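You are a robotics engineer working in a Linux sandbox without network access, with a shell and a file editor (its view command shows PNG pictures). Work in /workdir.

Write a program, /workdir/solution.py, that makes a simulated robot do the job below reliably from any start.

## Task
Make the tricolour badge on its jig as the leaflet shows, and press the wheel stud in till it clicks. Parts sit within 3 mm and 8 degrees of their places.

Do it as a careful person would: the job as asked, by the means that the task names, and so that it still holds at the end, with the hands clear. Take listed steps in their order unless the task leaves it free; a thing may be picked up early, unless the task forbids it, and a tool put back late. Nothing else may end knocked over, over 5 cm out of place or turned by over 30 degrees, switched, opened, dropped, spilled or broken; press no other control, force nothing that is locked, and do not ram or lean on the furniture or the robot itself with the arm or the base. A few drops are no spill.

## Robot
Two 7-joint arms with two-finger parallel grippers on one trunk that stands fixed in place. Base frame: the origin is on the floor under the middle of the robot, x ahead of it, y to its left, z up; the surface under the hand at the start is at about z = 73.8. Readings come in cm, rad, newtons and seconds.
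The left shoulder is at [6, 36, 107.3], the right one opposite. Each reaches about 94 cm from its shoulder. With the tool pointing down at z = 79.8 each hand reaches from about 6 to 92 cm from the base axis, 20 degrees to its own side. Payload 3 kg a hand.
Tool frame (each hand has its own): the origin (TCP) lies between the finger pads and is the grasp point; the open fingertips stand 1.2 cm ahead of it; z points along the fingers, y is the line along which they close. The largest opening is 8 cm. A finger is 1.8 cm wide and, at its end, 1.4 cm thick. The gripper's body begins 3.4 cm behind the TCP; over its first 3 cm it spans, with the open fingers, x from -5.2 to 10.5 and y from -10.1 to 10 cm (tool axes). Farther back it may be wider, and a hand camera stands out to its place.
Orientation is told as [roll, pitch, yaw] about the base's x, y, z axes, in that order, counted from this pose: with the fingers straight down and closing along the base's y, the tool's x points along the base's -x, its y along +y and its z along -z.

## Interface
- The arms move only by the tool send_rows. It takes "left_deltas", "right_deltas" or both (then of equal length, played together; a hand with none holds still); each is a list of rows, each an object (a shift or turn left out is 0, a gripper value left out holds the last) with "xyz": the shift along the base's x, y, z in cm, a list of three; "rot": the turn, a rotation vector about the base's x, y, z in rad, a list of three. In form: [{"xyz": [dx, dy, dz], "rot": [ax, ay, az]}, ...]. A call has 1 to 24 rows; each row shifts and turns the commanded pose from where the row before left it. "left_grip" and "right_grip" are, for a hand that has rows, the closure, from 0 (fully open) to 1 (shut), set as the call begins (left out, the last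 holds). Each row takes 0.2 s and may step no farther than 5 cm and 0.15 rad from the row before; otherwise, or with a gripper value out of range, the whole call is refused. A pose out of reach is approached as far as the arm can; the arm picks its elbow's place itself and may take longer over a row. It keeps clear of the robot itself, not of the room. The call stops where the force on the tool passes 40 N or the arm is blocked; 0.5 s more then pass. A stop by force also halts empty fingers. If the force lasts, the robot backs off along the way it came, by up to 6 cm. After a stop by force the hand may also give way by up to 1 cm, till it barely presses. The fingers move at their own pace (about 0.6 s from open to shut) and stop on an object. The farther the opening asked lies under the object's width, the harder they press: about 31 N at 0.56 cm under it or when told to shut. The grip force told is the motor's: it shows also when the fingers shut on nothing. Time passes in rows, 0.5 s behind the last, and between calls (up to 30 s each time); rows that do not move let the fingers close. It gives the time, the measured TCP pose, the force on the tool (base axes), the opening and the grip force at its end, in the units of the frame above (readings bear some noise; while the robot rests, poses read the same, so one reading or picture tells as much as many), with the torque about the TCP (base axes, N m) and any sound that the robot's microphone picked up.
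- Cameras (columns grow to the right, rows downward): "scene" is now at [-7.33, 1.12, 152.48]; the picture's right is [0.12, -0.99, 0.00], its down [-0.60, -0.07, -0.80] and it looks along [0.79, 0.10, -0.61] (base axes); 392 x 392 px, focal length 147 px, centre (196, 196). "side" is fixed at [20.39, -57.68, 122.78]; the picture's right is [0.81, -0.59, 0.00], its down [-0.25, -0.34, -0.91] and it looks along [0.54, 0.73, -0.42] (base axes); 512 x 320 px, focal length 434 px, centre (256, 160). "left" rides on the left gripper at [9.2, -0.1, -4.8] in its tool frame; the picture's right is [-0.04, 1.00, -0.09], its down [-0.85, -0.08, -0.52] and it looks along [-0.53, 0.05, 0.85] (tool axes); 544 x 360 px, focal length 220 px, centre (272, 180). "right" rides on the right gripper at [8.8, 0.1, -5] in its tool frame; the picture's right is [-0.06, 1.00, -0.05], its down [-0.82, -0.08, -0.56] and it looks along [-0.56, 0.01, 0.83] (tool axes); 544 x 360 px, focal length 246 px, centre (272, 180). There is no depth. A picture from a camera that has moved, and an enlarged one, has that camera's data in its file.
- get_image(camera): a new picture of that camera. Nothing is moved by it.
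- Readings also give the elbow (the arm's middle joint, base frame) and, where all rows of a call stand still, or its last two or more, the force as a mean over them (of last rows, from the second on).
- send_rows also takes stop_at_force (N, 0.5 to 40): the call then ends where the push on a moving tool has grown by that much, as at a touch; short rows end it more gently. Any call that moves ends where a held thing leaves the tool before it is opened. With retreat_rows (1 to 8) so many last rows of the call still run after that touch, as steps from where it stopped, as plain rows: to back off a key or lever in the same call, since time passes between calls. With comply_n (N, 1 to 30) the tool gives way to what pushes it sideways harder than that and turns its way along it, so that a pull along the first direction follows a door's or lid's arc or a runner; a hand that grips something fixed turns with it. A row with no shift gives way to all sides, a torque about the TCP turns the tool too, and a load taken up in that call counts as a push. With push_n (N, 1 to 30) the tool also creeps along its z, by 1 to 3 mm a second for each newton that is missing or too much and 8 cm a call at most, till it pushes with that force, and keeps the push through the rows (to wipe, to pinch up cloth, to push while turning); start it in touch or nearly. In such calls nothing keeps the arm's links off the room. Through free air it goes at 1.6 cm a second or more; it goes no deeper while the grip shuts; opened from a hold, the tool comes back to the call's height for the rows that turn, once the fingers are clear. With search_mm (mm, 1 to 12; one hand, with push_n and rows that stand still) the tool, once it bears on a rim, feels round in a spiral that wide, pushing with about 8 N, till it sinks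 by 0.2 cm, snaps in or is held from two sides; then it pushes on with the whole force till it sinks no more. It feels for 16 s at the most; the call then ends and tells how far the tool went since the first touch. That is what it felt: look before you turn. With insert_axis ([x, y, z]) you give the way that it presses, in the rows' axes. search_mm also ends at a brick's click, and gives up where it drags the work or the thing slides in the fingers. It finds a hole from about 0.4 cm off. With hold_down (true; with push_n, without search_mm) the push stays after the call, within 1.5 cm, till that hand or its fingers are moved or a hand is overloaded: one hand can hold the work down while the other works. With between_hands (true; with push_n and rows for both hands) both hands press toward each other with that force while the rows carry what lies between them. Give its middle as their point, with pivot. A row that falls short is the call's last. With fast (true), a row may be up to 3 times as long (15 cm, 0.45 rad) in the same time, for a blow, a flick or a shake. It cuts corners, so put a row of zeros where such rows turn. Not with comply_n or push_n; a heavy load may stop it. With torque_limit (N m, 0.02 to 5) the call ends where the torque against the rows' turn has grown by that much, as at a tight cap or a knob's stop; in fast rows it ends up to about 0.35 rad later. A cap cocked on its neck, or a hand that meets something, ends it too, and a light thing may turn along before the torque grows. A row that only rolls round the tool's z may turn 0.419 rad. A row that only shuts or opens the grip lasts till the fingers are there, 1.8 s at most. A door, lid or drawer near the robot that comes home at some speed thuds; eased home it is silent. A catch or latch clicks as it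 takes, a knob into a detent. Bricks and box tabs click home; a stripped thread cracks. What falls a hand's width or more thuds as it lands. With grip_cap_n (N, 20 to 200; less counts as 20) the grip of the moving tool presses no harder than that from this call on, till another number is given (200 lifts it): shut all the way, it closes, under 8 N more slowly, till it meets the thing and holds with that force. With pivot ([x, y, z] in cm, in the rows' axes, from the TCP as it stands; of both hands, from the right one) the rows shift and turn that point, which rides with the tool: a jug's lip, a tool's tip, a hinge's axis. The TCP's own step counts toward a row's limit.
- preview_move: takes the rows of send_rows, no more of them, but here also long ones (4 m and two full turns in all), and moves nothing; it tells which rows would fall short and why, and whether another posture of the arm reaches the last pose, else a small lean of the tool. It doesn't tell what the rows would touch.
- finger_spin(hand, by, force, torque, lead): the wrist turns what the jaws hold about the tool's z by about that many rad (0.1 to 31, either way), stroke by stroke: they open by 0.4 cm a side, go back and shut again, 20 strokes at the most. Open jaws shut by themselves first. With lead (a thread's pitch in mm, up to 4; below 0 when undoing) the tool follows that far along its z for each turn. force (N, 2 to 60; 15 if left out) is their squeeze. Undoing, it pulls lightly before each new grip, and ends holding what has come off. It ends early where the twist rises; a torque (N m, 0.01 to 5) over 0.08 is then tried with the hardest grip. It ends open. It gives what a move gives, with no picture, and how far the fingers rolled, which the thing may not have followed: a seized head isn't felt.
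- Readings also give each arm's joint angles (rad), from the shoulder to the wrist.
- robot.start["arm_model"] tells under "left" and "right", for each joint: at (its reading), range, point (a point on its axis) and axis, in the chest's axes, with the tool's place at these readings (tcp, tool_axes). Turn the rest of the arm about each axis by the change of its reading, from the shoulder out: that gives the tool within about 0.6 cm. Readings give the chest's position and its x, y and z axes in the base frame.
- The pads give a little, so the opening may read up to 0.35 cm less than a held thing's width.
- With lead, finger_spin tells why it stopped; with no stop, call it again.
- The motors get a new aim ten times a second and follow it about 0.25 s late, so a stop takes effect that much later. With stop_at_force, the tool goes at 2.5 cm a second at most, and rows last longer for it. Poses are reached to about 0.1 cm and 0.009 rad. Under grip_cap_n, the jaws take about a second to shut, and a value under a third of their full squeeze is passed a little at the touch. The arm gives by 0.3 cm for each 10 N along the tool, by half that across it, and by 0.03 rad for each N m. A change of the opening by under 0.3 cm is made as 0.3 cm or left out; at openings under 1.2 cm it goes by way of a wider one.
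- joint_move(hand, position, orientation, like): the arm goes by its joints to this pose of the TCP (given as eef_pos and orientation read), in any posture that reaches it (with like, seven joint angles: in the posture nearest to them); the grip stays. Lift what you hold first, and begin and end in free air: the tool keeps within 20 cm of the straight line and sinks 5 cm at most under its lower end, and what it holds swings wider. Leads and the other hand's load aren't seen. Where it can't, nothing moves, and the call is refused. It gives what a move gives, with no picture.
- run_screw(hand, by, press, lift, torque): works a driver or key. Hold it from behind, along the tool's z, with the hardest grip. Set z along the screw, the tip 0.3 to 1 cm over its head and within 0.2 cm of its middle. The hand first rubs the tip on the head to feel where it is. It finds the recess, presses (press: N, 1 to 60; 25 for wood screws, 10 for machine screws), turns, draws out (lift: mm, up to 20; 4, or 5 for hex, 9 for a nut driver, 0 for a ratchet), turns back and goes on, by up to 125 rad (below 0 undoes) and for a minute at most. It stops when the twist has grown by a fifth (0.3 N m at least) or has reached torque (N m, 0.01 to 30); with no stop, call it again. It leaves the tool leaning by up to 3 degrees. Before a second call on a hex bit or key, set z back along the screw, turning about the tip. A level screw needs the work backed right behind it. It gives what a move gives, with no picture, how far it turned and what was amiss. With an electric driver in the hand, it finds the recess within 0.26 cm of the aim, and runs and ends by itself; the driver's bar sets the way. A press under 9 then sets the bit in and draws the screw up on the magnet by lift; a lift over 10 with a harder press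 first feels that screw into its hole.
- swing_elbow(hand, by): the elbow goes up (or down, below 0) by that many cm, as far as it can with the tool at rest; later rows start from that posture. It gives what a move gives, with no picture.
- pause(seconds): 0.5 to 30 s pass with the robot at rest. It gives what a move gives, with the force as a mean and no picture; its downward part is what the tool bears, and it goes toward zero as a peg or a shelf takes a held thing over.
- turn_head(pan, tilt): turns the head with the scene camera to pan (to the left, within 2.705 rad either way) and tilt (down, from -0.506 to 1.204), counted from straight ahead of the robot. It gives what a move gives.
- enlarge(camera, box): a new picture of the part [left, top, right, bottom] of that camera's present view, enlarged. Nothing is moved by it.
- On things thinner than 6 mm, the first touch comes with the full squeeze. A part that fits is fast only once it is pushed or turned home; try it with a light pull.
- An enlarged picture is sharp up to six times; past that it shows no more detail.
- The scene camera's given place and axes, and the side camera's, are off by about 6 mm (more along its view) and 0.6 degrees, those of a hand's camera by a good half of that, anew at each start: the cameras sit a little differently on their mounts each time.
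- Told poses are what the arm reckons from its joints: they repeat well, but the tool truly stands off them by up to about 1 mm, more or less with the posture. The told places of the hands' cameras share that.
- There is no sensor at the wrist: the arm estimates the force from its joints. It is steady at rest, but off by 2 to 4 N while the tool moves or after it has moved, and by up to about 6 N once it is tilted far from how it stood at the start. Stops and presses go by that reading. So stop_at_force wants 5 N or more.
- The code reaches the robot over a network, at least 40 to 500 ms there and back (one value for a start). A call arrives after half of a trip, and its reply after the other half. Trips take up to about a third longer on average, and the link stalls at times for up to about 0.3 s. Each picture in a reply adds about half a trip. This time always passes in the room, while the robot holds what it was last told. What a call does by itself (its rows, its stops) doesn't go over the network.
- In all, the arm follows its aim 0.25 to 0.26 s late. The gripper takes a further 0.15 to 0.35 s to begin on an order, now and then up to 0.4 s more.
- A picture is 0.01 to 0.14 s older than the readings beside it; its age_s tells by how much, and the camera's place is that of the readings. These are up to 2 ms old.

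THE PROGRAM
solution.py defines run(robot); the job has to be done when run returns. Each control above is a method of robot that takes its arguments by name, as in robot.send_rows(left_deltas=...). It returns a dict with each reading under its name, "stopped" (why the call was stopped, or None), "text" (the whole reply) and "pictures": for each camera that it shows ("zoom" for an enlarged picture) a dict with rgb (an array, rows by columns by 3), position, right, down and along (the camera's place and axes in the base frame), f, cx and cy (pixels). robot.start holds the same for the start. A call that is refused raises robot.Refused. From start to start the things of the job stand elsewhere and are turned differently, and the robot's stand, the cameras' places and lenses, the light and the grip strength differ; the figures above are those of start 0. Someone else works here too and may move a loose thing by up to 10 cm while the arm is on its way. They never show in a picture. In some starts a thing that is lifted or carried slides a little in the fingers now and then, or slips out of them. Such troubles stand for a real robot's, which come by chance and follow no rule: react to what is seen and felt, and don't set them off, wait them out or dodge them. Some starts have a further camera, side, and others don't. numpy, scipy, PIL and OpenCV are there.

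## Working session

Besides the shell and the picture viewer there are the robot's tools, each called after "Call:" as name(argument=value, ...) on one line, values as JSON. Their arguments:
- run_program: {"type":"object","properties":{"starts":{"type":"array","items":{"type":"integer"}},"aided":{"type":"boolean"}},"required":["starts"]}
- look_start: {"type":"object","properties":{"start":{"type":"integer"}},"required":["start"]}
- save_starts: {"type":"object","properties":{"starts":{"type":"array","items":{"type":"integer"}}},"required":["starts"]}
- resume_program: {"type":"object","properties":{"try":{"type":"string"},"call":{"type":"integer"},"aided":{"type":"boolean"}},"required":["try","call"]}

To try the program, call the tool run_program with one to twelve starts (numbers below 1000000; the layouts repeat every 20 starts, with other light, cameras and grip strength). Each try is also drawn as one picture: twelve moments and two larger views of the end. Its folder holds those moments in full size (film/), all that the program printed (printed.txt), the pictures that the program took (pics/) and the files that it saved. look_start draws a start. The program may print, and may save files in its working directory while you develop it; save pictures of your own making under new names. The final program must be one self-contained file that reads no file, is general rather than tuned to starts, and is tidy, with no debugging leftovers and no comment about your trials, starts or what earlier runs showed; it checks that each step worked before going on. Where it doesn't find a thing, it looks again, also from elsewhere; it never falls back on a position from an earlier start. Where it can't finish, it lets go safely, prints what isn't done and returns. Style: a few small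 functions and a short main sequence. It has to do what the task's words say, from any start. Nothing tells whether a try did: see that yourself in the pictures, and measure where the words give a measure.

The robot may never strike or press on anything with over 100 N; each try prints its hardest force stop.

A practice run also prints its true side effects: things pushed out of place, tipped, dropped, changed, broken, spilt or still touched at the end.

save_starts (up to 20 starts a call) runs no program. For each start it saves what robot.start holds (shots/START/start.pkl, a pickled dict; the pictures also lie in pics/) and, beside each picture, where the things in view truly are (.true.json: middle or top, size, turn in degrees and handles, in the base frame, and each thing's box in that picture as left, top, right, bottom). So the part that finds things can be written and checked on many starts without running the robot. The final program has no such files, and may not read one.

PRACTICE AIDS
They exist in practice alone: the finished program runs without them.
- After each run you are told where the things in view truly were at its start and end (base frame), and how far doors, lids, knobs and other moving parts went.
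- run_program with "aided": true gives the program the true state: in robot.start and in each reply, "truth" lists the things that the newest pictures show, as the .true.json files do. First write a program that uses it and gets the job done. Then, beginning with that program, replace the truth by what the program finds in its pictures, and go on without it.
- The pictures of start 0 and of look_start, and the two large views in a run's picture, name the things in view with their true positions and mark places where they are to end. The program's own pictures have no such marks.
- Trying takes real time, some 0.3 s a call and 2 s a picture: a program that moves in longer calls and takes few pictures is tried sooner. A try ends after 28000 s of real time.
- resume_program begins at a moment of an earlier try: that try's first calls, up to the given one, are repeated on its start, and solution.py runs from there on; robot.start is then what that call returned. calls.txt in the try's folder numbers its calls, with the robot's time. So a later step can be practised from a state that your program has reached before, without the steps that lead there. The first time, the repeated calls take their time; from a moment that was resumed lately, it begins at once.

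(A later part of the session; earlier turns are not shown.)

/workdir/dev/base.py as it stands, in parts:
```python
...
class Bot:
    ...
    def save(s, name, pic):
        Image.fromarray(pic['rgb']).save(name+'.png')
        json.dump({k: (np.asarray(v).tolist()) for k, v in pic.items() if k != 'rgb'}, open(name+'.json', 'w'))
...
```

View /tmp/b.jpg

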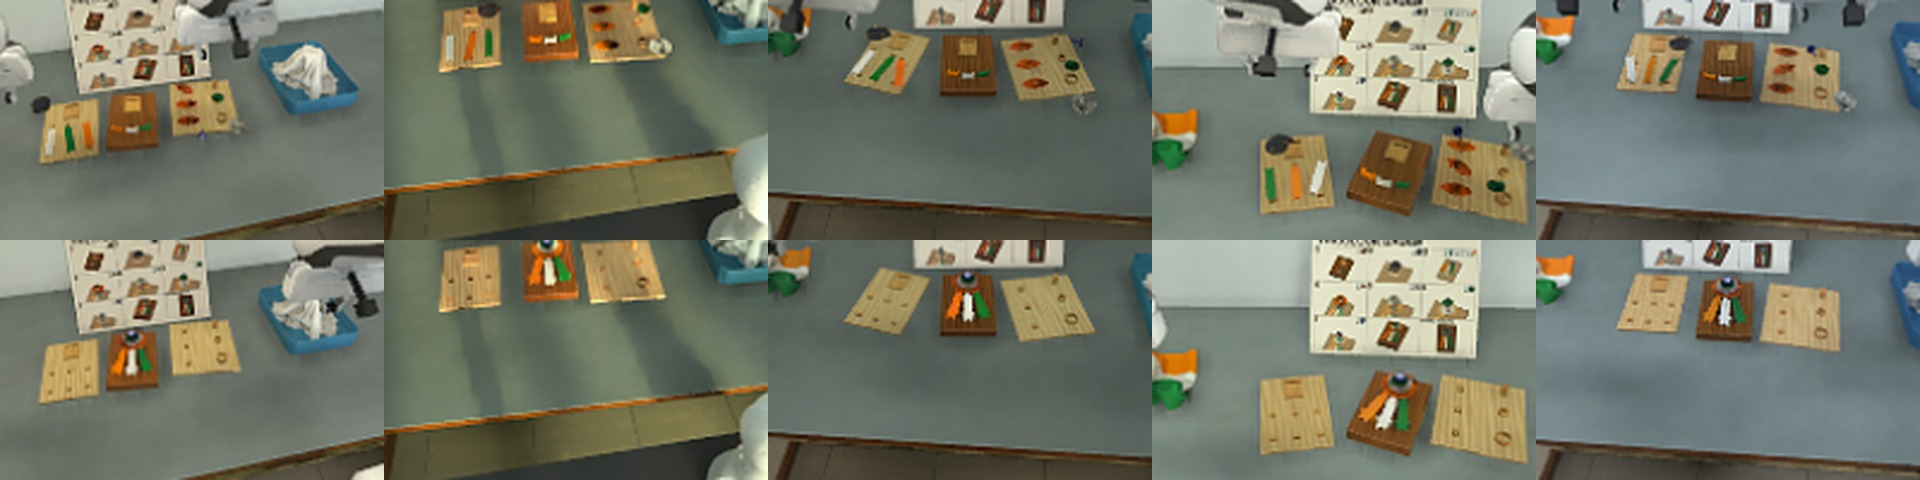

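Call:
run_program(starts=[133,135,136,137,138,139,140,148,154,170])

```text
start 133: the program ran to its end; ended at 667 s after 492 calls; force stops 0; side effects: none; picture: runs/052_start133/film.png
truly, at the start (base frame, cm): badge back middle [72.6, 35.2, 74.5], turned -167.0 degrees; badge tail middle [63.8, 30.1, 75.2], turned 108.0 degrees; badge tail middle [65.1, 20.9, 75.2], turned -81.0 degrees; badge tail middle [64.8, 25.6, 75.2], turned -69.0 degrees; pleated fan middle [61.6, -6.0, 75.3], turned -91.0 degrees; pleated fan middle [68.4, -6.2, 75.3], turned -75.0 degrees; pleated fan middle [75.1, -6.1, 75.3], turned -20.0 degrees; large rosette middle [58.3, -14.6, 74.8], turned 114.0 degrees; small rosette middle [72.7, -19.1, 74.7], turned -51.0 degrees; wheel stud middle [80.7, -17.8, 74.4], turned 64.0 degrees; rosette board middle [68.5, -11.0, 75.0], turned -91.0 degrees; tail board middle [68.6, 26.3, 74.1], turned -81.0 degrees; badge jig middle [70.1, 8.5, 75.3], turned -87.0 degrees; white t-shirt middle [74.1, -48.3, 77.1], its own corners (two of the hem, then the upper outer ends) [[74.1, -42.1, 73.7], [74.5, -48.4, 73.7], [64.6, -52.1, 73.7], [81.9, -43.5, 73.7]], the middle of its top edge [73.6, -57.3, 73.9], 19% lying open; flag middle [78.4, 60.9, 75.1], its own corners [[75.5, 53.4, 73.7], [72.6, 63.0, 73.3], [73.1, 69.6, 73.3], [88.0, 57.4, 73.4]], 36% lying open; laundry tray middle [73.5, -48.2, 75.9], turned -91.0 degrees
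truly, at the end (base frame, cm): badge back middle [74.6, 8.8, 77.0], turned -87.0 degrees; badge tail middle [67.6, 11.4, 77.1], turned -101.0 degrees; badge tail middle [67.1, 8.4, 77.1], turned -87.0 degrees; badge tail middle [68.0, 5.3, 77.1], turned -72.0 degrees; pleated fan middle [74.2, 6.6, 77.7], turned 154.0 degrees; pleated fan middle [73.9, 10.8, 77.7], turned 34.0 degrees; pleated fan middle [77.6, 9.0, 77.7], turned -87.0 degrees; large rosette middle [75.2, 8.9, 78.2], turned 116.0 degrees; small rosette middle [75.3, 8.8, 78.9], turned -33.0 degrees; wheel stud middle [75.3, 8.8, 78.6], turned -158.0 degrees; white t-shirt middle [74.1, -48.3, 77.1], its own corners (two of the hem, then the upper outer ends) [[74.1, -42.1, 73.7], [74.5, -48.4, 73.7], [64.6, -52.1, 73.7], [81.9, -43.5, 73.7]], the middle of its top edge [73.6, -57.3, 73.9], 19% lying open; tail board middle [68.6, 26.3, 74.1], turned -81.0 degrees; laundry tray middle [73.5, -48.2, 75.9], turned -91.0 degrees
orange tail: stopped in row 6 (left hand): the held thing left the tool; the commanded pose is now the measured one
The badge is made and its stud has clicked in.

start 135: the program ran to its end; ended at 850 s after 439 calls; force stops 0; side effects: none; picture: runs/052_start135/film.png
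truly, at the start (base frame, cm): badge back middle [83.1, 20.4, 74.7], turned 154.0 degrees; badge tail middle [66.3, 27.3, 75.9], turned 70.0 degrees; badge tail middle [64.2, 22.3, 75.9], turned -104.0 degrees; badge tail middle [68.5, 31.7, 75.9], turned -108.0 degrees; pleated fan middle [64.6, -11.4, 76.1], turned -96.0 degrees; pleated fan middle [71.4, -12.2, 76.1], turned -96.0 degrees; pleated fan middle [78.2, -12.9, 76.1], turned -83.0 degrees; large rosette middle [64.3, -21.0, 75.9], turned -170.0 degrees; small rosette middle [74.4, -15.8, 75.5], turned 124.0 degrees; wheel stud middle [62.3, -24.7, 75.2], turned 180.0 degrees; rosette board middle [71.0, -17.0, 75.8], turned -97.0 degrees; tail board middle [70.4, 25.2, 74.8], turned -113.0 degrees; badge jig middle [72.1, 3.7, 76.1], turned -96.0 degrees; white t-shirt middle [74.1, -50.9, 77.8], its own corners (two of the hem, then the upper outer ends) [[74.2, -44.6, 74.5], [74.5, -51.0, 74.5], [64.6, -54.5, 74.4], [82.0, -46.2, 74.4]], the middle of its top edge [73.6, -59.9, 74.7], 19% lying open
truly, at the end (base frame, cm): badge back middle [76.6, 3.3, 77.8], turned -96.0 degrees; badge tail middle [70.1, 7.1, 77.8], turned -110.0 degrees; badge tail middle [69.1, 4.0, 77.8], turned -96.0 degrees; badge tail middle [69.5, 0.9, 77.8], turned -81.0 degrees; pleated fan middle [79.7, 3.0, 78.5], turned -96.0 degrees; pleated fan middle [75.9, 1.3, 78.5], turned 145.0 degrees; pleated fan middle [76.3, 5.4, 78.5], turned 23.0 degrees; large rosette middle [77.3, 3.2, 78.9], turned -166.0 degrees; small rosette middle [77.3, 3.2, 79.6], turned 108.0 degrees; wheel stud middle [77.3, 3.2, 79.4], turned -116.0 degrees; white t-shirt middle [74.1, -50.9, 77.8], its own corners (two of the hem,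 then the upper outer ends) [[74.2, -44.6, 74.5], [74.5, -51.0, 74.5], [64.6, -54.5, 74.4], [82.0, -46.2, 74.4]], the middle of its top edge [73.6, -59.9, 74.7], 19% lying open; tail board middle [70.4, 25.2, 74.8], turned -113.0 degrees
The badge is made and its stud has clicked in.

start 136: the program ran to its end; ended at 724 s after 364 calls; force stops 0; side effects: none; picture: runs/052_start136/film.png
truly, at the start (base frame, cm): badge back middle [64.8, 25.8, 75.3], turned 153.0 degrees; badge tail middle [53.3, 21.2, 75.6], turned -107.0 degrees; badge tail middle [53.0, 17.0, 75.6], turned -88.0 degrees; badge tail middle [53.5, 26.1, 75.6], turned 82.0 degrees; pleated fan middle [52.9, -13.2, 75.8], turned -94.0 degrees; pleated fan middle [59.6, -13.6, 75.8], turned -96.0 degrees; pleated fan middle [66.4, -14.1, 75.8], turned -94.0 degrees; large rosette middle [53.0, -22.8, 75.6], turned -92.0 degrees; small rosette middle [60.6, -23.3, 75.6], turned -94.0 degrees; wheel stud middle [71.7, -21.5, 74.5], turned -94.0 degrees; rosette board middle [59.5, -18.4, 75.5], turned -94.0 degrees; tail board middle [57.7, 21.1, 74.5], turned -96.0 degrees; badge jig middle [62.7, 1.5, 75.8], turned -94.0 degrees; white t-shirt middle [67.5, -54.5, 77.5], its own corners (two of the hem, then the upper outer ends) [[67.2, -48.3, 74.2], [67.9, -54.6, 74.2], [58.2, -58.8, 74.1], [75.1, -49.4, 74.1]], the middle of its top edge [67.4, -63.6, 74.4], 19% lying open; laundry tray middle [66.9, -54.4, 76.4], turned -88.0 degrees; badge leaflet middle [85.8, 7.6, 86.9], turned -91.0 degrees
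truly, at the end (base frame, cm): badge back middle [67.3, 1.2, 77.5], turned -94.0 degrees; badge tail middle [60.6, 4.7, 77.5], turned -108.0 degrees; badge tail middle [59.7, 1.6, 77.5], turned -93.0 degrees; badge tail middle [60.2, -1.5, 77.5], turned -79.0 degrees; pleated fan middle [70.3, 1.0, 78.2], turned -94.0 degrees; pleated fan middle [66.9, 3.3, 78.2], turned 30.0 degrees; pleated fan middle [66.6, -0.8, 78.2], turned 145.0 degrees; large rosette middle [68.0, 1.2, 78.6], turned -95.0 degrees; small rosette middle [67.9, 1.2, 79.3], turned -94.0 degrees; wheel stud middle [67.9, 1.2, 79.1], turned -100.0 degrees; tail board middle [57.7, 21.1, 74.5], turned -96.0 degrees; white t-shirt middle [67.5, -54.5, 77.5], its own corners (two of the hem, then the upper outer ends) [[67.2, -48.3, 74.2], [67.9, -54.6, 74.2], [58.2, -58.8, 74.1], [75.1, -49.4, 74.1]], the middle of its top edge [67.4, -63.6, 74.4], 19% lying open; flag middle [66.7, 54.7, 75.5], its own corners [[64.1, 47.1, 74.1], [60.7, 56.6, 73.7], [61.0, 63.1, 73.7], [76.4, 51.7, 73.8]], 36% lying open; rosette board middle [59.4, -18.4, 75.5], turned -93.0 degrees; laundry tray middle [66.9, -54.4, 76.4], turned -88.0 degrees
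The badge is made and its stud has clicked in.

start 137: the program ran to its end; ended at 739 s after 360 calls; force stops 0; side effects: none; picture: runs/052_start137/film.png
truly, at the start (base frame, cm): badge back middle [79.0, 23.7, 76.1], turned -137.0 degrees; badge tail middle [60.2, 21.2, 77.0], turned -85.0 degrees; badge tail middle [60.7, 26.0, 77.0], turned -94.0 degrees; badge tail middle [62.5, 30.6, 77.0], turned -121.0 degrees; pleated fan middle [57.7, -6.5, 77.1], turned -108.0 degrees; pleated fan middle [64.2, -8.6, 77.1], turned -108.0 degrees; pleated fan middle [70.7, -10.7, 77.1], turned -108.0 degrees; large rosette middle [52.9, -21.0, 76.2], turned -60.0 degrees; small rosette middle [60.3, -19.7, 76.6], turned -67.0 degrees; wheel stud middle [70.1, -23.3, 77.1], turned 98.0 degrees; tail board middle [65.3, 25.1, 75.9], turned -105.0 degrees; rosette board middle [62.9, -13.2, 76.8], turned -108.0 degrees; badge jig middle [68.7, 6.5, 77.1], turned -98.0 degrees; badge leaflet middle [94.2, 0.4, 88.3], turned -98.0 degrees; white t-shirt middle [65.7, -49.6, 78.9], its own corners (two of the hem, then the upper outer ends) [[66.3, -43.4, 75.5], [66.1, -49.7, 75.5], [56.0, -52.6, 75.5], [74.0, -45.5, 75.5]], the middle of its top edge [64.5, -58.6, 75.7], 19% lying open; laundry tray middle [65.2, -49.4, 77.7], turned -95.0 degrees
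truly, at the end (base frame, cm): badge back middle [73.2, 5.8, 78.8], turned -98.0 degrees; badge tail middle [66.8, 9.8, 78.9], turned -112.0 degrees; badge tail middle [65.7, 7.0, 78.9], turned -99.0 degrees; badge tail middle [65.9, 3.8, 78.9], turned -85.0 degrees; pleated fan middle [72.4, 3.8, 79.5], turned 143.0 degrees; pleated fan middle [76.3, 5.4, 79.5], turned -98.0 degrees; pleated fan middle [73.0, 8.0, 79.5], turned 20.0 degrees; large rosette middle [73.9, 5.6, 80.0], turned -63.0 degrees; small rosette middle [73.9, 5.7, 80.7], turned -70.0 degrees; wheel stud middle [73.9, 5.7, 80.4], turned -112.0 degrees; white t-shirt middle [65.7, -49.6, 78.9], its own corners (two of the hem, then the upper outer ends) [[66.3, -43.4, 75.5], [66.1, -49.7, 75.5], [56.0, -52.6, 75.5], [74.0, -45.5, 75.5]], the middle of its top edge [64.5, -58.6, 75.7], 19% lying open; laundry tray middle [65.2, -49.4, 77.7], turned -95.0 degrees; tail board middle [65.3, 25.1, 75.9], turned -105.0 degrees
The badge is made and its stud has clicked in.

start 138: the program ran to its end; ended at 775 s after 393 calls; force stops 0; side effects: none; picture: runs/052_start138/film.png
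truly, at the start (base frame, cm): badge back middle [65.5, 25.8, 76.1], turned 22.0 degrees; badge tail middle [55.6, 14.4, 76.1], turned -80.0 degrees; badge tail middle [53.3, 24.0, 76.1], turned 87.0 degrees; badge tail middle [55.1, 19.6, 76.1], turned -81.0 degrees; pleated fan middle [53.8, -12.8, 76.3], turned -92.0 degrees; pleated fan middle [60.6, -13.0, 76.3], turned -92.0 degrees; pleated fan middle [67.4, -13.2, 76.3], turned -92.0 degrees; large rosette middle [48.9, -23.1, 75.3], turned -94.0 degrees; small rosette middle [56.6, -21.2, 75.8], turned 59.0 degrees; wheel stud middle [53.7, -28.9, 74.9], turned 56.0 degrees; tail board middle [58.8, 20.6, 75.0], turned -76.0 degrees; badge jig middle [59.5, 0.8, 76.3], turned -89.0 degrees; rosette board middle [60.7, -17.8, 76.0], turned -92.0 degrees; flag middle [66.5, 54.1, 76.0], its own corners [[63.8, 46.4, 74.6], [60.5, 56.0, 74.2], [60.8, 62.6, 74.2], [76.1, 51.0, 74.3]], 36% lying open; badge leaflet middle [85.3, -6.1, 87.4], turned -85.0 degrees
truly, at the end (base frame, cm): badge back middle [64.1, 0.9, 77.9], turned -88.0 degrees; badge tail middle [57.1, 3.8, 78.0], turned -103.0 degrees; badge tail middle [56.6, 0.7, 78.0], turned -89.0 degrees; badge tail middle [57.3, -2.3, 78.0], turned -75.0 degrees; pleated fan middle [67.2, 1.0, 78.7], turned -87.0 degrees; pleated fan middle [63.6, -1.1, 78.7], turned 152.0 degrees; pleated fan middle [63.5, 3.0, 78.7], turned 32.0 degrees; large rosette middle [64.9, 1.0, 79.1], turned -90.0 degrees; small rosette middle [64.8, 1.0, 79.8], turned 56.0 degrees; wheel stud middle [64.8, 0.9, 79.5], turned 147.0 degrees; white t-shirt middle [66.0, -55.2, 78.0], its own corners (two of the hem, then the upper outer ends) [[65.8, -49.0, 74.6], [66.4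, -55.3, 74.6], [56.7, -59.3, 74.6], [73.7, -50.1, 74.6]], the middle of its top edge [65.9, -64.3, 74.8], 19% lying open; tail board middle [58.8, 20.6, 75.0], turned -76.0 degrees; flag middle [66.5, 54.1, 76.0], its own corners [[63.8, 46.4, 74.6], [60.5, 56.0, 74.2], [60.8, 62.6, 74.2], [76.1, 51.0, 74.3]], 36% lying open; laundry tray middle [65.4, -55.1, 76.9], turned -89.0 degrees; rosette board middle [60.7, -17.8, 76.0], turned -92.0 degrees
The badge is made and its stud has clicked in.

start 139: the program ran to its end; ended at 653 s after 401 calls; force stops 0; side effects: none; picture: runs/052_start139/film.png
truly, at the start (base frame, cm): badge back middle [76.7, 26.6, 74.9], turned -111.0 degrees; badge tail middle [65.6, 20.6, 75.3], turned -99.0 degrees; badge tail middle [64.6, 15.9, 75.3], turned 64.0 degrees; badge tail middle [65.5, 25.3, 75.3], turned -98.0 degrees; pleated fan middle [61.7, -15.2, 75.5], turned -80.0 degrees; pleated fan middle [68.4, -14.0, 75.5], turned -67.0 degrees; pleated fan middle [74.9, -12.6, 75.5], turned -25.0 degrees; large rosette middle [58.3, -22.0, 74.6], turned -151.0 degrees; small rosette middle [67.6, -25.3, 74.8], turned 35.0 degrees; wheel stud middle [77.7, -20.2, 75.4], turned 8.0 degrees; rosette board middle [69.4, -18.7, 75.2], turned -80.0 degrees; tail board middle [69.7, 20.2, 74.2], turned -97.0 degrees; white t-shirt middle [72.9, -54.2, 77.2], its own corners (two of the hem, then the upper outer ends) [[73.3, -48.0, 73.8], [73.3, -54.3, 73.8], [63.3, -57.5, 73.8], [81.0, -49.8, 73.8]], the middle of its top edge [72.1, -63.2, 74.0], 19% lying open; badge jig middle [71.1, 2.1, 75.5], turned -93.0 degrees; laundry tray middle [72.4, -54.0, 76.1], turned -93.0 degrees; flag middle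 [82.3, 54.7, 75.2], its own corners [[79.1, 47.3, 73.8], [76.6, 57.1, 73.4], [77.4, 63.6, 73.4], [91.7, 50.8, 73.5]], 36% lying open
truly, at the end (base frame, cm): badge back middle [75.7, 1.8, 77.1], turned -93.0 degrees; badge tail middle [69.0, 5.3, 77.2], turned -108.0 degrees; badge tail middle [68.1, 2.2, 77.2], turned -93.0 degrees; badge tail middle [68.6, -0.8, 77.2], turned -80.0 degrees; pleated fan middle [75.3, 3.9, 77.9], turned 26.0 degrees; pleated fan middle [75.0, -0.2, 77.9], turned 146.0 degrees; pleated fan middle [78.7, 1.6, 77.9], turned -93.0 degrees; large rosette middle [76.4, 1.7, 78.3], turned -156.0 degrees; small rosette middle [76.4, 1.8, 79.0], turned 43.0 degrees; wheel stud middle [76.3, 1.8, 78.7], turned -94.0 degrees; white t-shirt middle [72.9, -54.2, 77.2], its own corners (two of the hem, then the upper outer ends) [[73.3, -48.0, 73.8], [73.3, -54.3, 73.8], [63.3, -57.5, 73.8], [81.0, -49.8, 73.8]], the middle of its top edge [72.1, -63.2, 74.0], 19% lying open
The badge is made and its stud has clicked in.

start 140: the program ran to its end; ended at 755 s after 415 calls; force stops 0; side effects: none; picture: runs/052_start140/film.png
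truly, at the start (base frame, cm): badge back middle [79.5, 25.0, 76.3], turned -149.0 degrees; badge tail middle [66.9, 29.1, 76.2], turned -111.0 degrees; badge tail middle [66.0, 24.6, 76.2], turned -99.0 degrees; badge tail middle [68.0, 34.0, 76.2], turned -100.0 degrees; pleated fan middle [66.0, -5.9, 76.4], turned -81.0 degrees; pleated fan middle [72.7, -4.8, 76.4], turned -81.0 degrees; pleated fan middle [79.4, -3.8, 76.4], turned -81.0 degrees; large rosette middle [65.4, -20.0, 75.8], turned 54.0 degrees; small rosette middle [78.7, -12.2, 75.8], turned -122.0 degrees; wheel stud middle [85.5, -17.9, 75.4], turned -17.0 degrees; tail board middle [71.0, 28.7, 75.1], turned -99.0 degrees; badge jig middle [71.7, 9.8, 76.4], turned -90.0 degrees; rosette board middle [73.6, -9.6, 76.1], turned -81.0 degrees; flag middle [75.2, 62.5, 76.1], its own corners [[73.0, 54.7, 74.7], [69.1, 64.0, 74.3], [69.0, 70.6, 74.3], [85.0, 60.0, 74.4]], 36% lying open
truly, at the end (base frame, cm): badge back middle [76.3, 9.8, 78.1], turned -89.0 degrees; badge tail middle [69.3, 12.8, 78.1], turned -104.0 degrees; badge tail middle [68.7, 9.7, 78.1], turned -90.0 degrees; badge tail middle [69.4, 6.7, 78.1], turned -76.0 degrees; pleated fan middle [75.7, 11.9, 78.8], turned 29.0 degrees; pleated fan middle [79.4, 9.9, 78.8], turned -90.0 degrees; pleated fan middle [75.7, 7.7, 78.8], turned 152.0 degrees; large rosette middle [76.9, 9.8, 79.2], turned 51.0 degrees; small rosette middle [76.9, 9.8, 79.9], turned -114.0 degrees; wheel stud middle [76.9, 9.8, 79.7], turned -41.0 degrees; tail board middle [71.0, 28.7, 75.1], turned -99.0 degrees
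wheel stud: it isn't where it was
The badge is made and its stud has clicked in.

start 148: the program ran to its end; ended at 933 s after 510 calls; force stops 0; side effects: none; picture: runs/052_start148/film.png
truly, at the start (base frame, cm): badge back middle [83.3, 22.0, 75.1], turned 93.0 degrees; badge tail middle [63.9, 27.1, 76.3], turned -102.0 degrees; badge tail middle [65.8, 36.2, 76.3], turned -106.0 degrees; badge tail middle [65.2, 31.3, 76.3], turned -98.0 degrees; pleated fan middle [65.6, -5.4, 76.5], turned -105.0 degrees; pleated fan middle [72.1, -7.1, 76.5], turned -105.0 degrees; pleated fan middle [78.7, -8.9, 76.5], turned -105.0 degrees; large rosette middle [61.0, -12.4, 76.0], turned -110.0 degrees; small rosette middle [72.1, -19.1, 76.0], turned -37.0 degrees; wheel stud middle [86.5, -6.6, 75.2], turned -110.0 degrees; tail board middle [69.0, 30.3, 75.2], turned -104.0 degrees; badge jig middle [73.4, 10.1, 76.5], turned -105.0 degrees; rosette board middle [71.1, -11.8, 76.2], turned -105.0 degrees; flag middle [76.3, 63.8, 76.2], its own corners [[73.7, 56.2, 74.8], [70.3, 65.6, 74.4], [70.5, 72.2, 74.4], [86.0, 60.9, 74.5]], 36% lying open
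truly, at the end (base frame, cm): badge back middle [77.8, 8.9, 78.2], turned -105.0 degrees; badge tail middle [72.0, 13.6, 78.2], turned -119.0 degrees; badge tail middle [70.5, 10.8, 78.2], turned -105.0 degrees; badge tail middle [70.3, 7.8, 78.2], turned -92.0 degrees; pleated fan middle [80.8, 8.1, 78.9], turned -105.0 degrees; pleated fan middle [76.8, 7.0, 78.9], turned 135.0 degrees; pleated fan middle [77.9, 11.0, 78.9], turned 14.0 degrees; large rosette middle [78.6, 8.7, 79.3], turned -108.0 degrees; small rosette middle [78.5, 8.7, 80.0], turned -18.0 degrees; wheel stud middle [78.5, 8.7, 79.8], turned 18.0 degrees; tail board middle [69.0, 30.3, 75.2], turned -104.0 degrees; white t-shirt middle [77.7, -45.4, 78.2], its own corners (two of the hem, then the upper outer ends) [[77.4, -39.2, 74.9], [78.1, -45.5, 74.9], [68.4, -49.7, 74.8], [85.2, -40.2, 74.8]], the middle of its top edge [77.7, -54.5, 75.1], 19% lying open
small rosette: stopped in row 4 (right hand): the held thing left the tool; the commanded pose is now the measured one
small rosette: stopped in row 9 (right hand): the held thing left the tool; the commanded pose is now the measured one
The badge is made and its stud has clicked in.

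start 154: the program ran to its end; ended at 814 s after 419 calls; force stops 0; side effects: none; picture: runs/052_start154/film.png
truly, at the start (base frame, cm): badge back middle [74.0, 10.6, 75.1], turned 91.0 degrees; badge tail middle [60.8, 12.7, 75.5], turned 71.0 degrees; badge tail middle [62.1, 22.0, 75.5], turned -115.0 degrees; badge tail middle [62.1, 17.0, 75.5], turned -99.0 degrees; pleated fan middle [58.0, -20.4, 75.7], turned -73.0 degrees; pleated fan middle [64.5, -18.3, 75.7], turned -73.0 degrees; pleated fan middle [71.0, -16.3, 75.7], turned -73.0 degrees; large rosette middle [55.4, -27.5, 74.8], turned 68.0 degrees; small rosette middle [69.6, -29.3, 75.2], turned 158.0 degrees; wheel stud middle [53.7, -20.4, 75.6], turned -162.0 degrees; tail board middle [65.9, 17.0, 74.4], turned -94.0 degrees; badge jig middle [66.9, -1.0, 75.7], turned -91.0 degrees; rosette board middle [66.1, -22.9, 75.4], turned -73.0 degrees; flag middle [75.7, 52.0, 75.4], its own corners [[72.7, 44.4, 74.0], [69.8, 54.1, 73.6], [70.3, 60.6, 73.6], [85.2, 48.5, 73.7]], 36% lying open; white t-shirt middle [71.4, -57.2, 77.4], its own corners (two of the hem, then the upper outer ends) [[71.4, -51.0, 74.1], [71.8, -57.3, 74.1], [61.9, -61.0, 74.1], [79.2, -52.4, 74.1]], the middle of its top edge [71.0, -66.3, 74.3], 19% lying open
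truly, at the end (base frame, cm): badge back middle [71.5, -1.1, 77.4], turned -91.0 degrees; badge tail middle [64.6, 2.0, 77.4], turned -104.0 degrees; badge tail middle [63.9, -1.0, 77.4], turned -90.0 degrees; badge tail middle [64.5, -4.1, 77.4], turned -76.0 degrees; pleated fan middle [70.9, 1.0, 78.1], turned 28.0 degrees; pleated fan middle [70.8, -3.2, 78.1], turned 150.0 degrees; pleated fan middle [74.5, -1.2, 78.1], turned -91.0 degrees; large rosette middle [72.1, -1.1, 78.5], turned 62.0 degrees; small rosette middle [72.1, -1.1, 79.2], turned 155.0 degrees; wheel stud middle [72.1, -1.1, 79.0], turned 157.0 degrees; rosette board middle [66.0, -22.9, 75.4], turned -72.0 degrees; white t-shirt middle [71.4, -57.2, 77.4], its own corners (two of the hem, then the upper outer ends) [[71.4, -51.0, 74.1], [71.8, -57.3, 74.1], [61.9, -61.0, 74.1], [79.2, -52.4, 74.1]], the middle of its top edge [71.0, -66.3, 74.3], 19% lying open
The badge is made and its stud has clicked in.

start 170: the program ran to its end; ended at 872 s after 476 calls; force stops 0; side effects: none; picture: runs/052_start170/film.png
truly, at the start (base frame, cm): badge back middle [79.0, 28.3, 76.1], turned -103.0 degrees; badge tail middle [62.9, 20.6, 76.6], turned -82.0 degrees; badge tail middle [62.4, 29.6, 76.3], turned -65.0 degrees; badge tail middle [62.6, 25.6, 76.6], turned 110.0 degrees; pleated fan middle [61.8, -6.6, 76.8], turned -94.0 degrees; pleated fan middle [68.6, -7.0, 76.8], turned -94.0 degrees; pleated fan middle [75.3, -7.2, 76.8], turned -47.0 degrees; large rosette middle [58.2, -18.8, 76.1], turned 17.0 degrees; small rosette middle [66.9, -14.4, 76.1], turned 177.0 degrees; wheel stud middle [78.1, -20.7, 76.7], turned 32.0 degrees; rosette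 board middle [68.4, -11.8, 76.5], turned -94.0 degrees; tail board middle [67.0, 25.7, 75.5], turned -85.0 degrees; badge jig middle [68.1, 8.7, 76.8], turned -88.0 degrees; badge leaflet middle [91.3, -2.3, 87.9], turned -88.0 degrees
truly, at the end (base frame, cm): badge back middle [72.7, 8.8, 78.4], turned -88.0 degrees; badge tail middle [65.7, 11.6, 78.5], turned -102.0 degrees; badge tail middle [65.2, 8.6, 78.5], turned -89.0 degrees; badge tail middle [65.9, 5.6, 78.5], turned -74.0 degrees; pleated fan middle [75.8, 8.9, 79.2], turned -88.0 degrees; pleated fan middle [72.2, 6.7, 79.2], turned 152.0 degrees; pleated fan middle [72.1, 10.9, 79.2], turned 31.0 degrees; large rosette middle [73.4, 8.8, 79.6], turned 15.0 degrees; small rosette middle [73.4, 8.8, 80.3], turned -178.0 degrees; wheel stud middle [73.4, 8.9, 80.1], turned -77.0 degrees; tail board middle [66.5, 26.3, 75.5], turned -87.0 degrees; white t-shirt middle [75.4, -47.2, 78.5], its own corners (two of the hem, then the upper outer ends) [[75.1, -41.0, 75.2], [75.8, -47.3, 75.2], [66.1, -51.4, 75.1], [83.0, -42.0, 75.1]], the middle of its top edge [75.4, -56.2, 75.4], 19% lying open; laundry tray middle [74.8, -47.1, 77.4], turned -88.0 degrees
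green tail: the fingers didn't get it
The badge is made and its stud has clicked in.
```

```bash
cd /workdir && python - <<'E'
import glob
from PIL import Image
M=Image.new('RGB',(5*320,4*200))
for k,d in enumerate(sorted(glob.glob('runs/052_*'))):
    f=sorted(glob.glob(d+'/film/*.png'))
    for j,x in enumerate((f[0],f[-1])):
        im=Image.open(x).convert('RGB')
        if im.getpixel((60,200))==(0,0,0): im=im.crop((232,145,408,255))
        M.paste(im.resize((320,200),Image.LANCZOS),(k%5*320,(k//5*2+j)*200))
M.save('/tmp/b.jpg',quality=92)
E
cmp solution.py runs/052_start170/solution.py && echo "solution.py is the tried file"
```

```text
solution.py is the tried file
```

View /tmp/b.jpg

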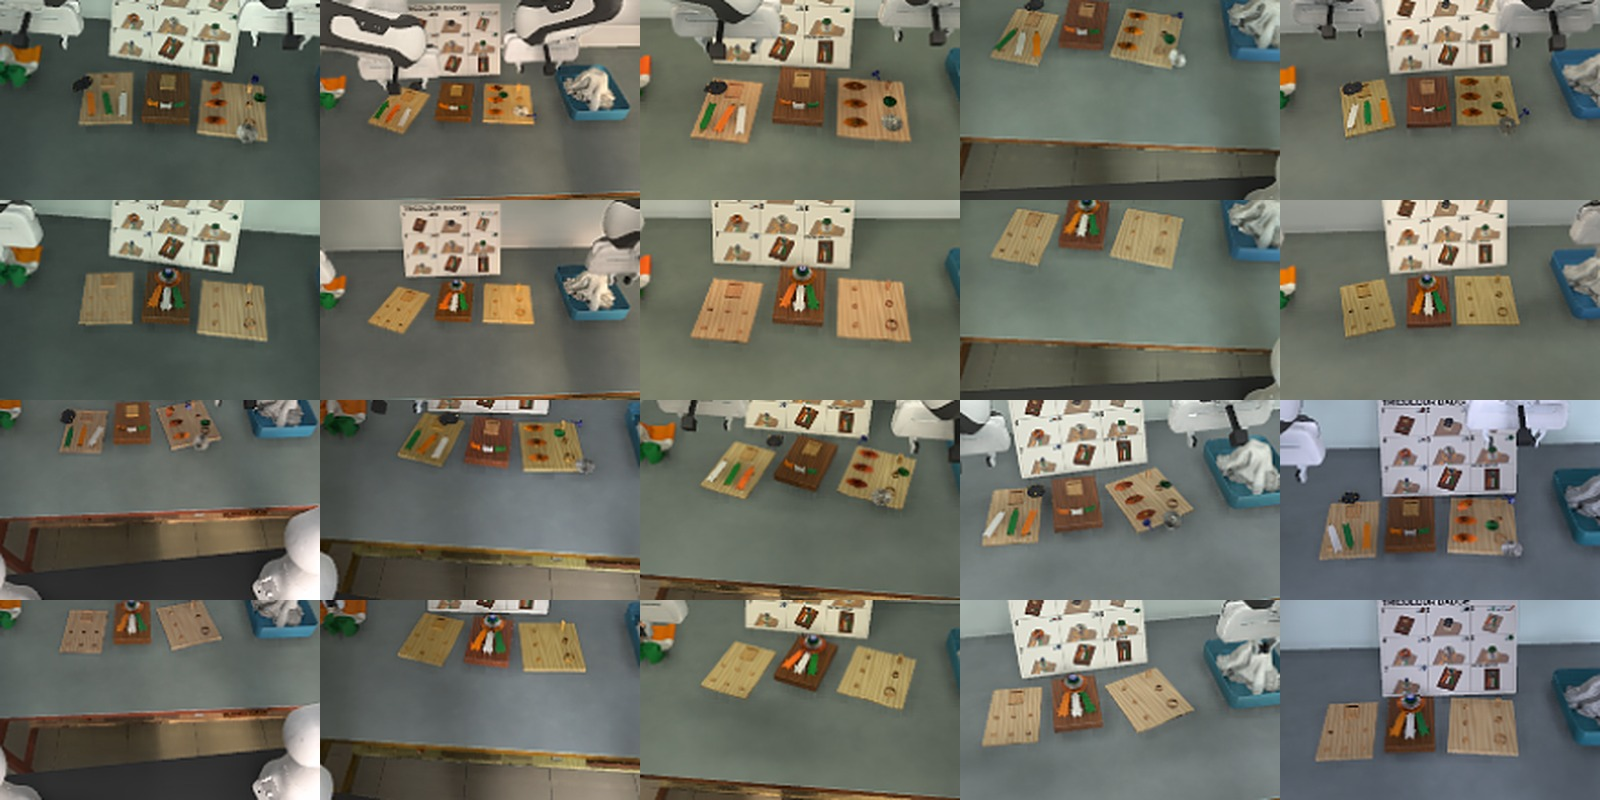

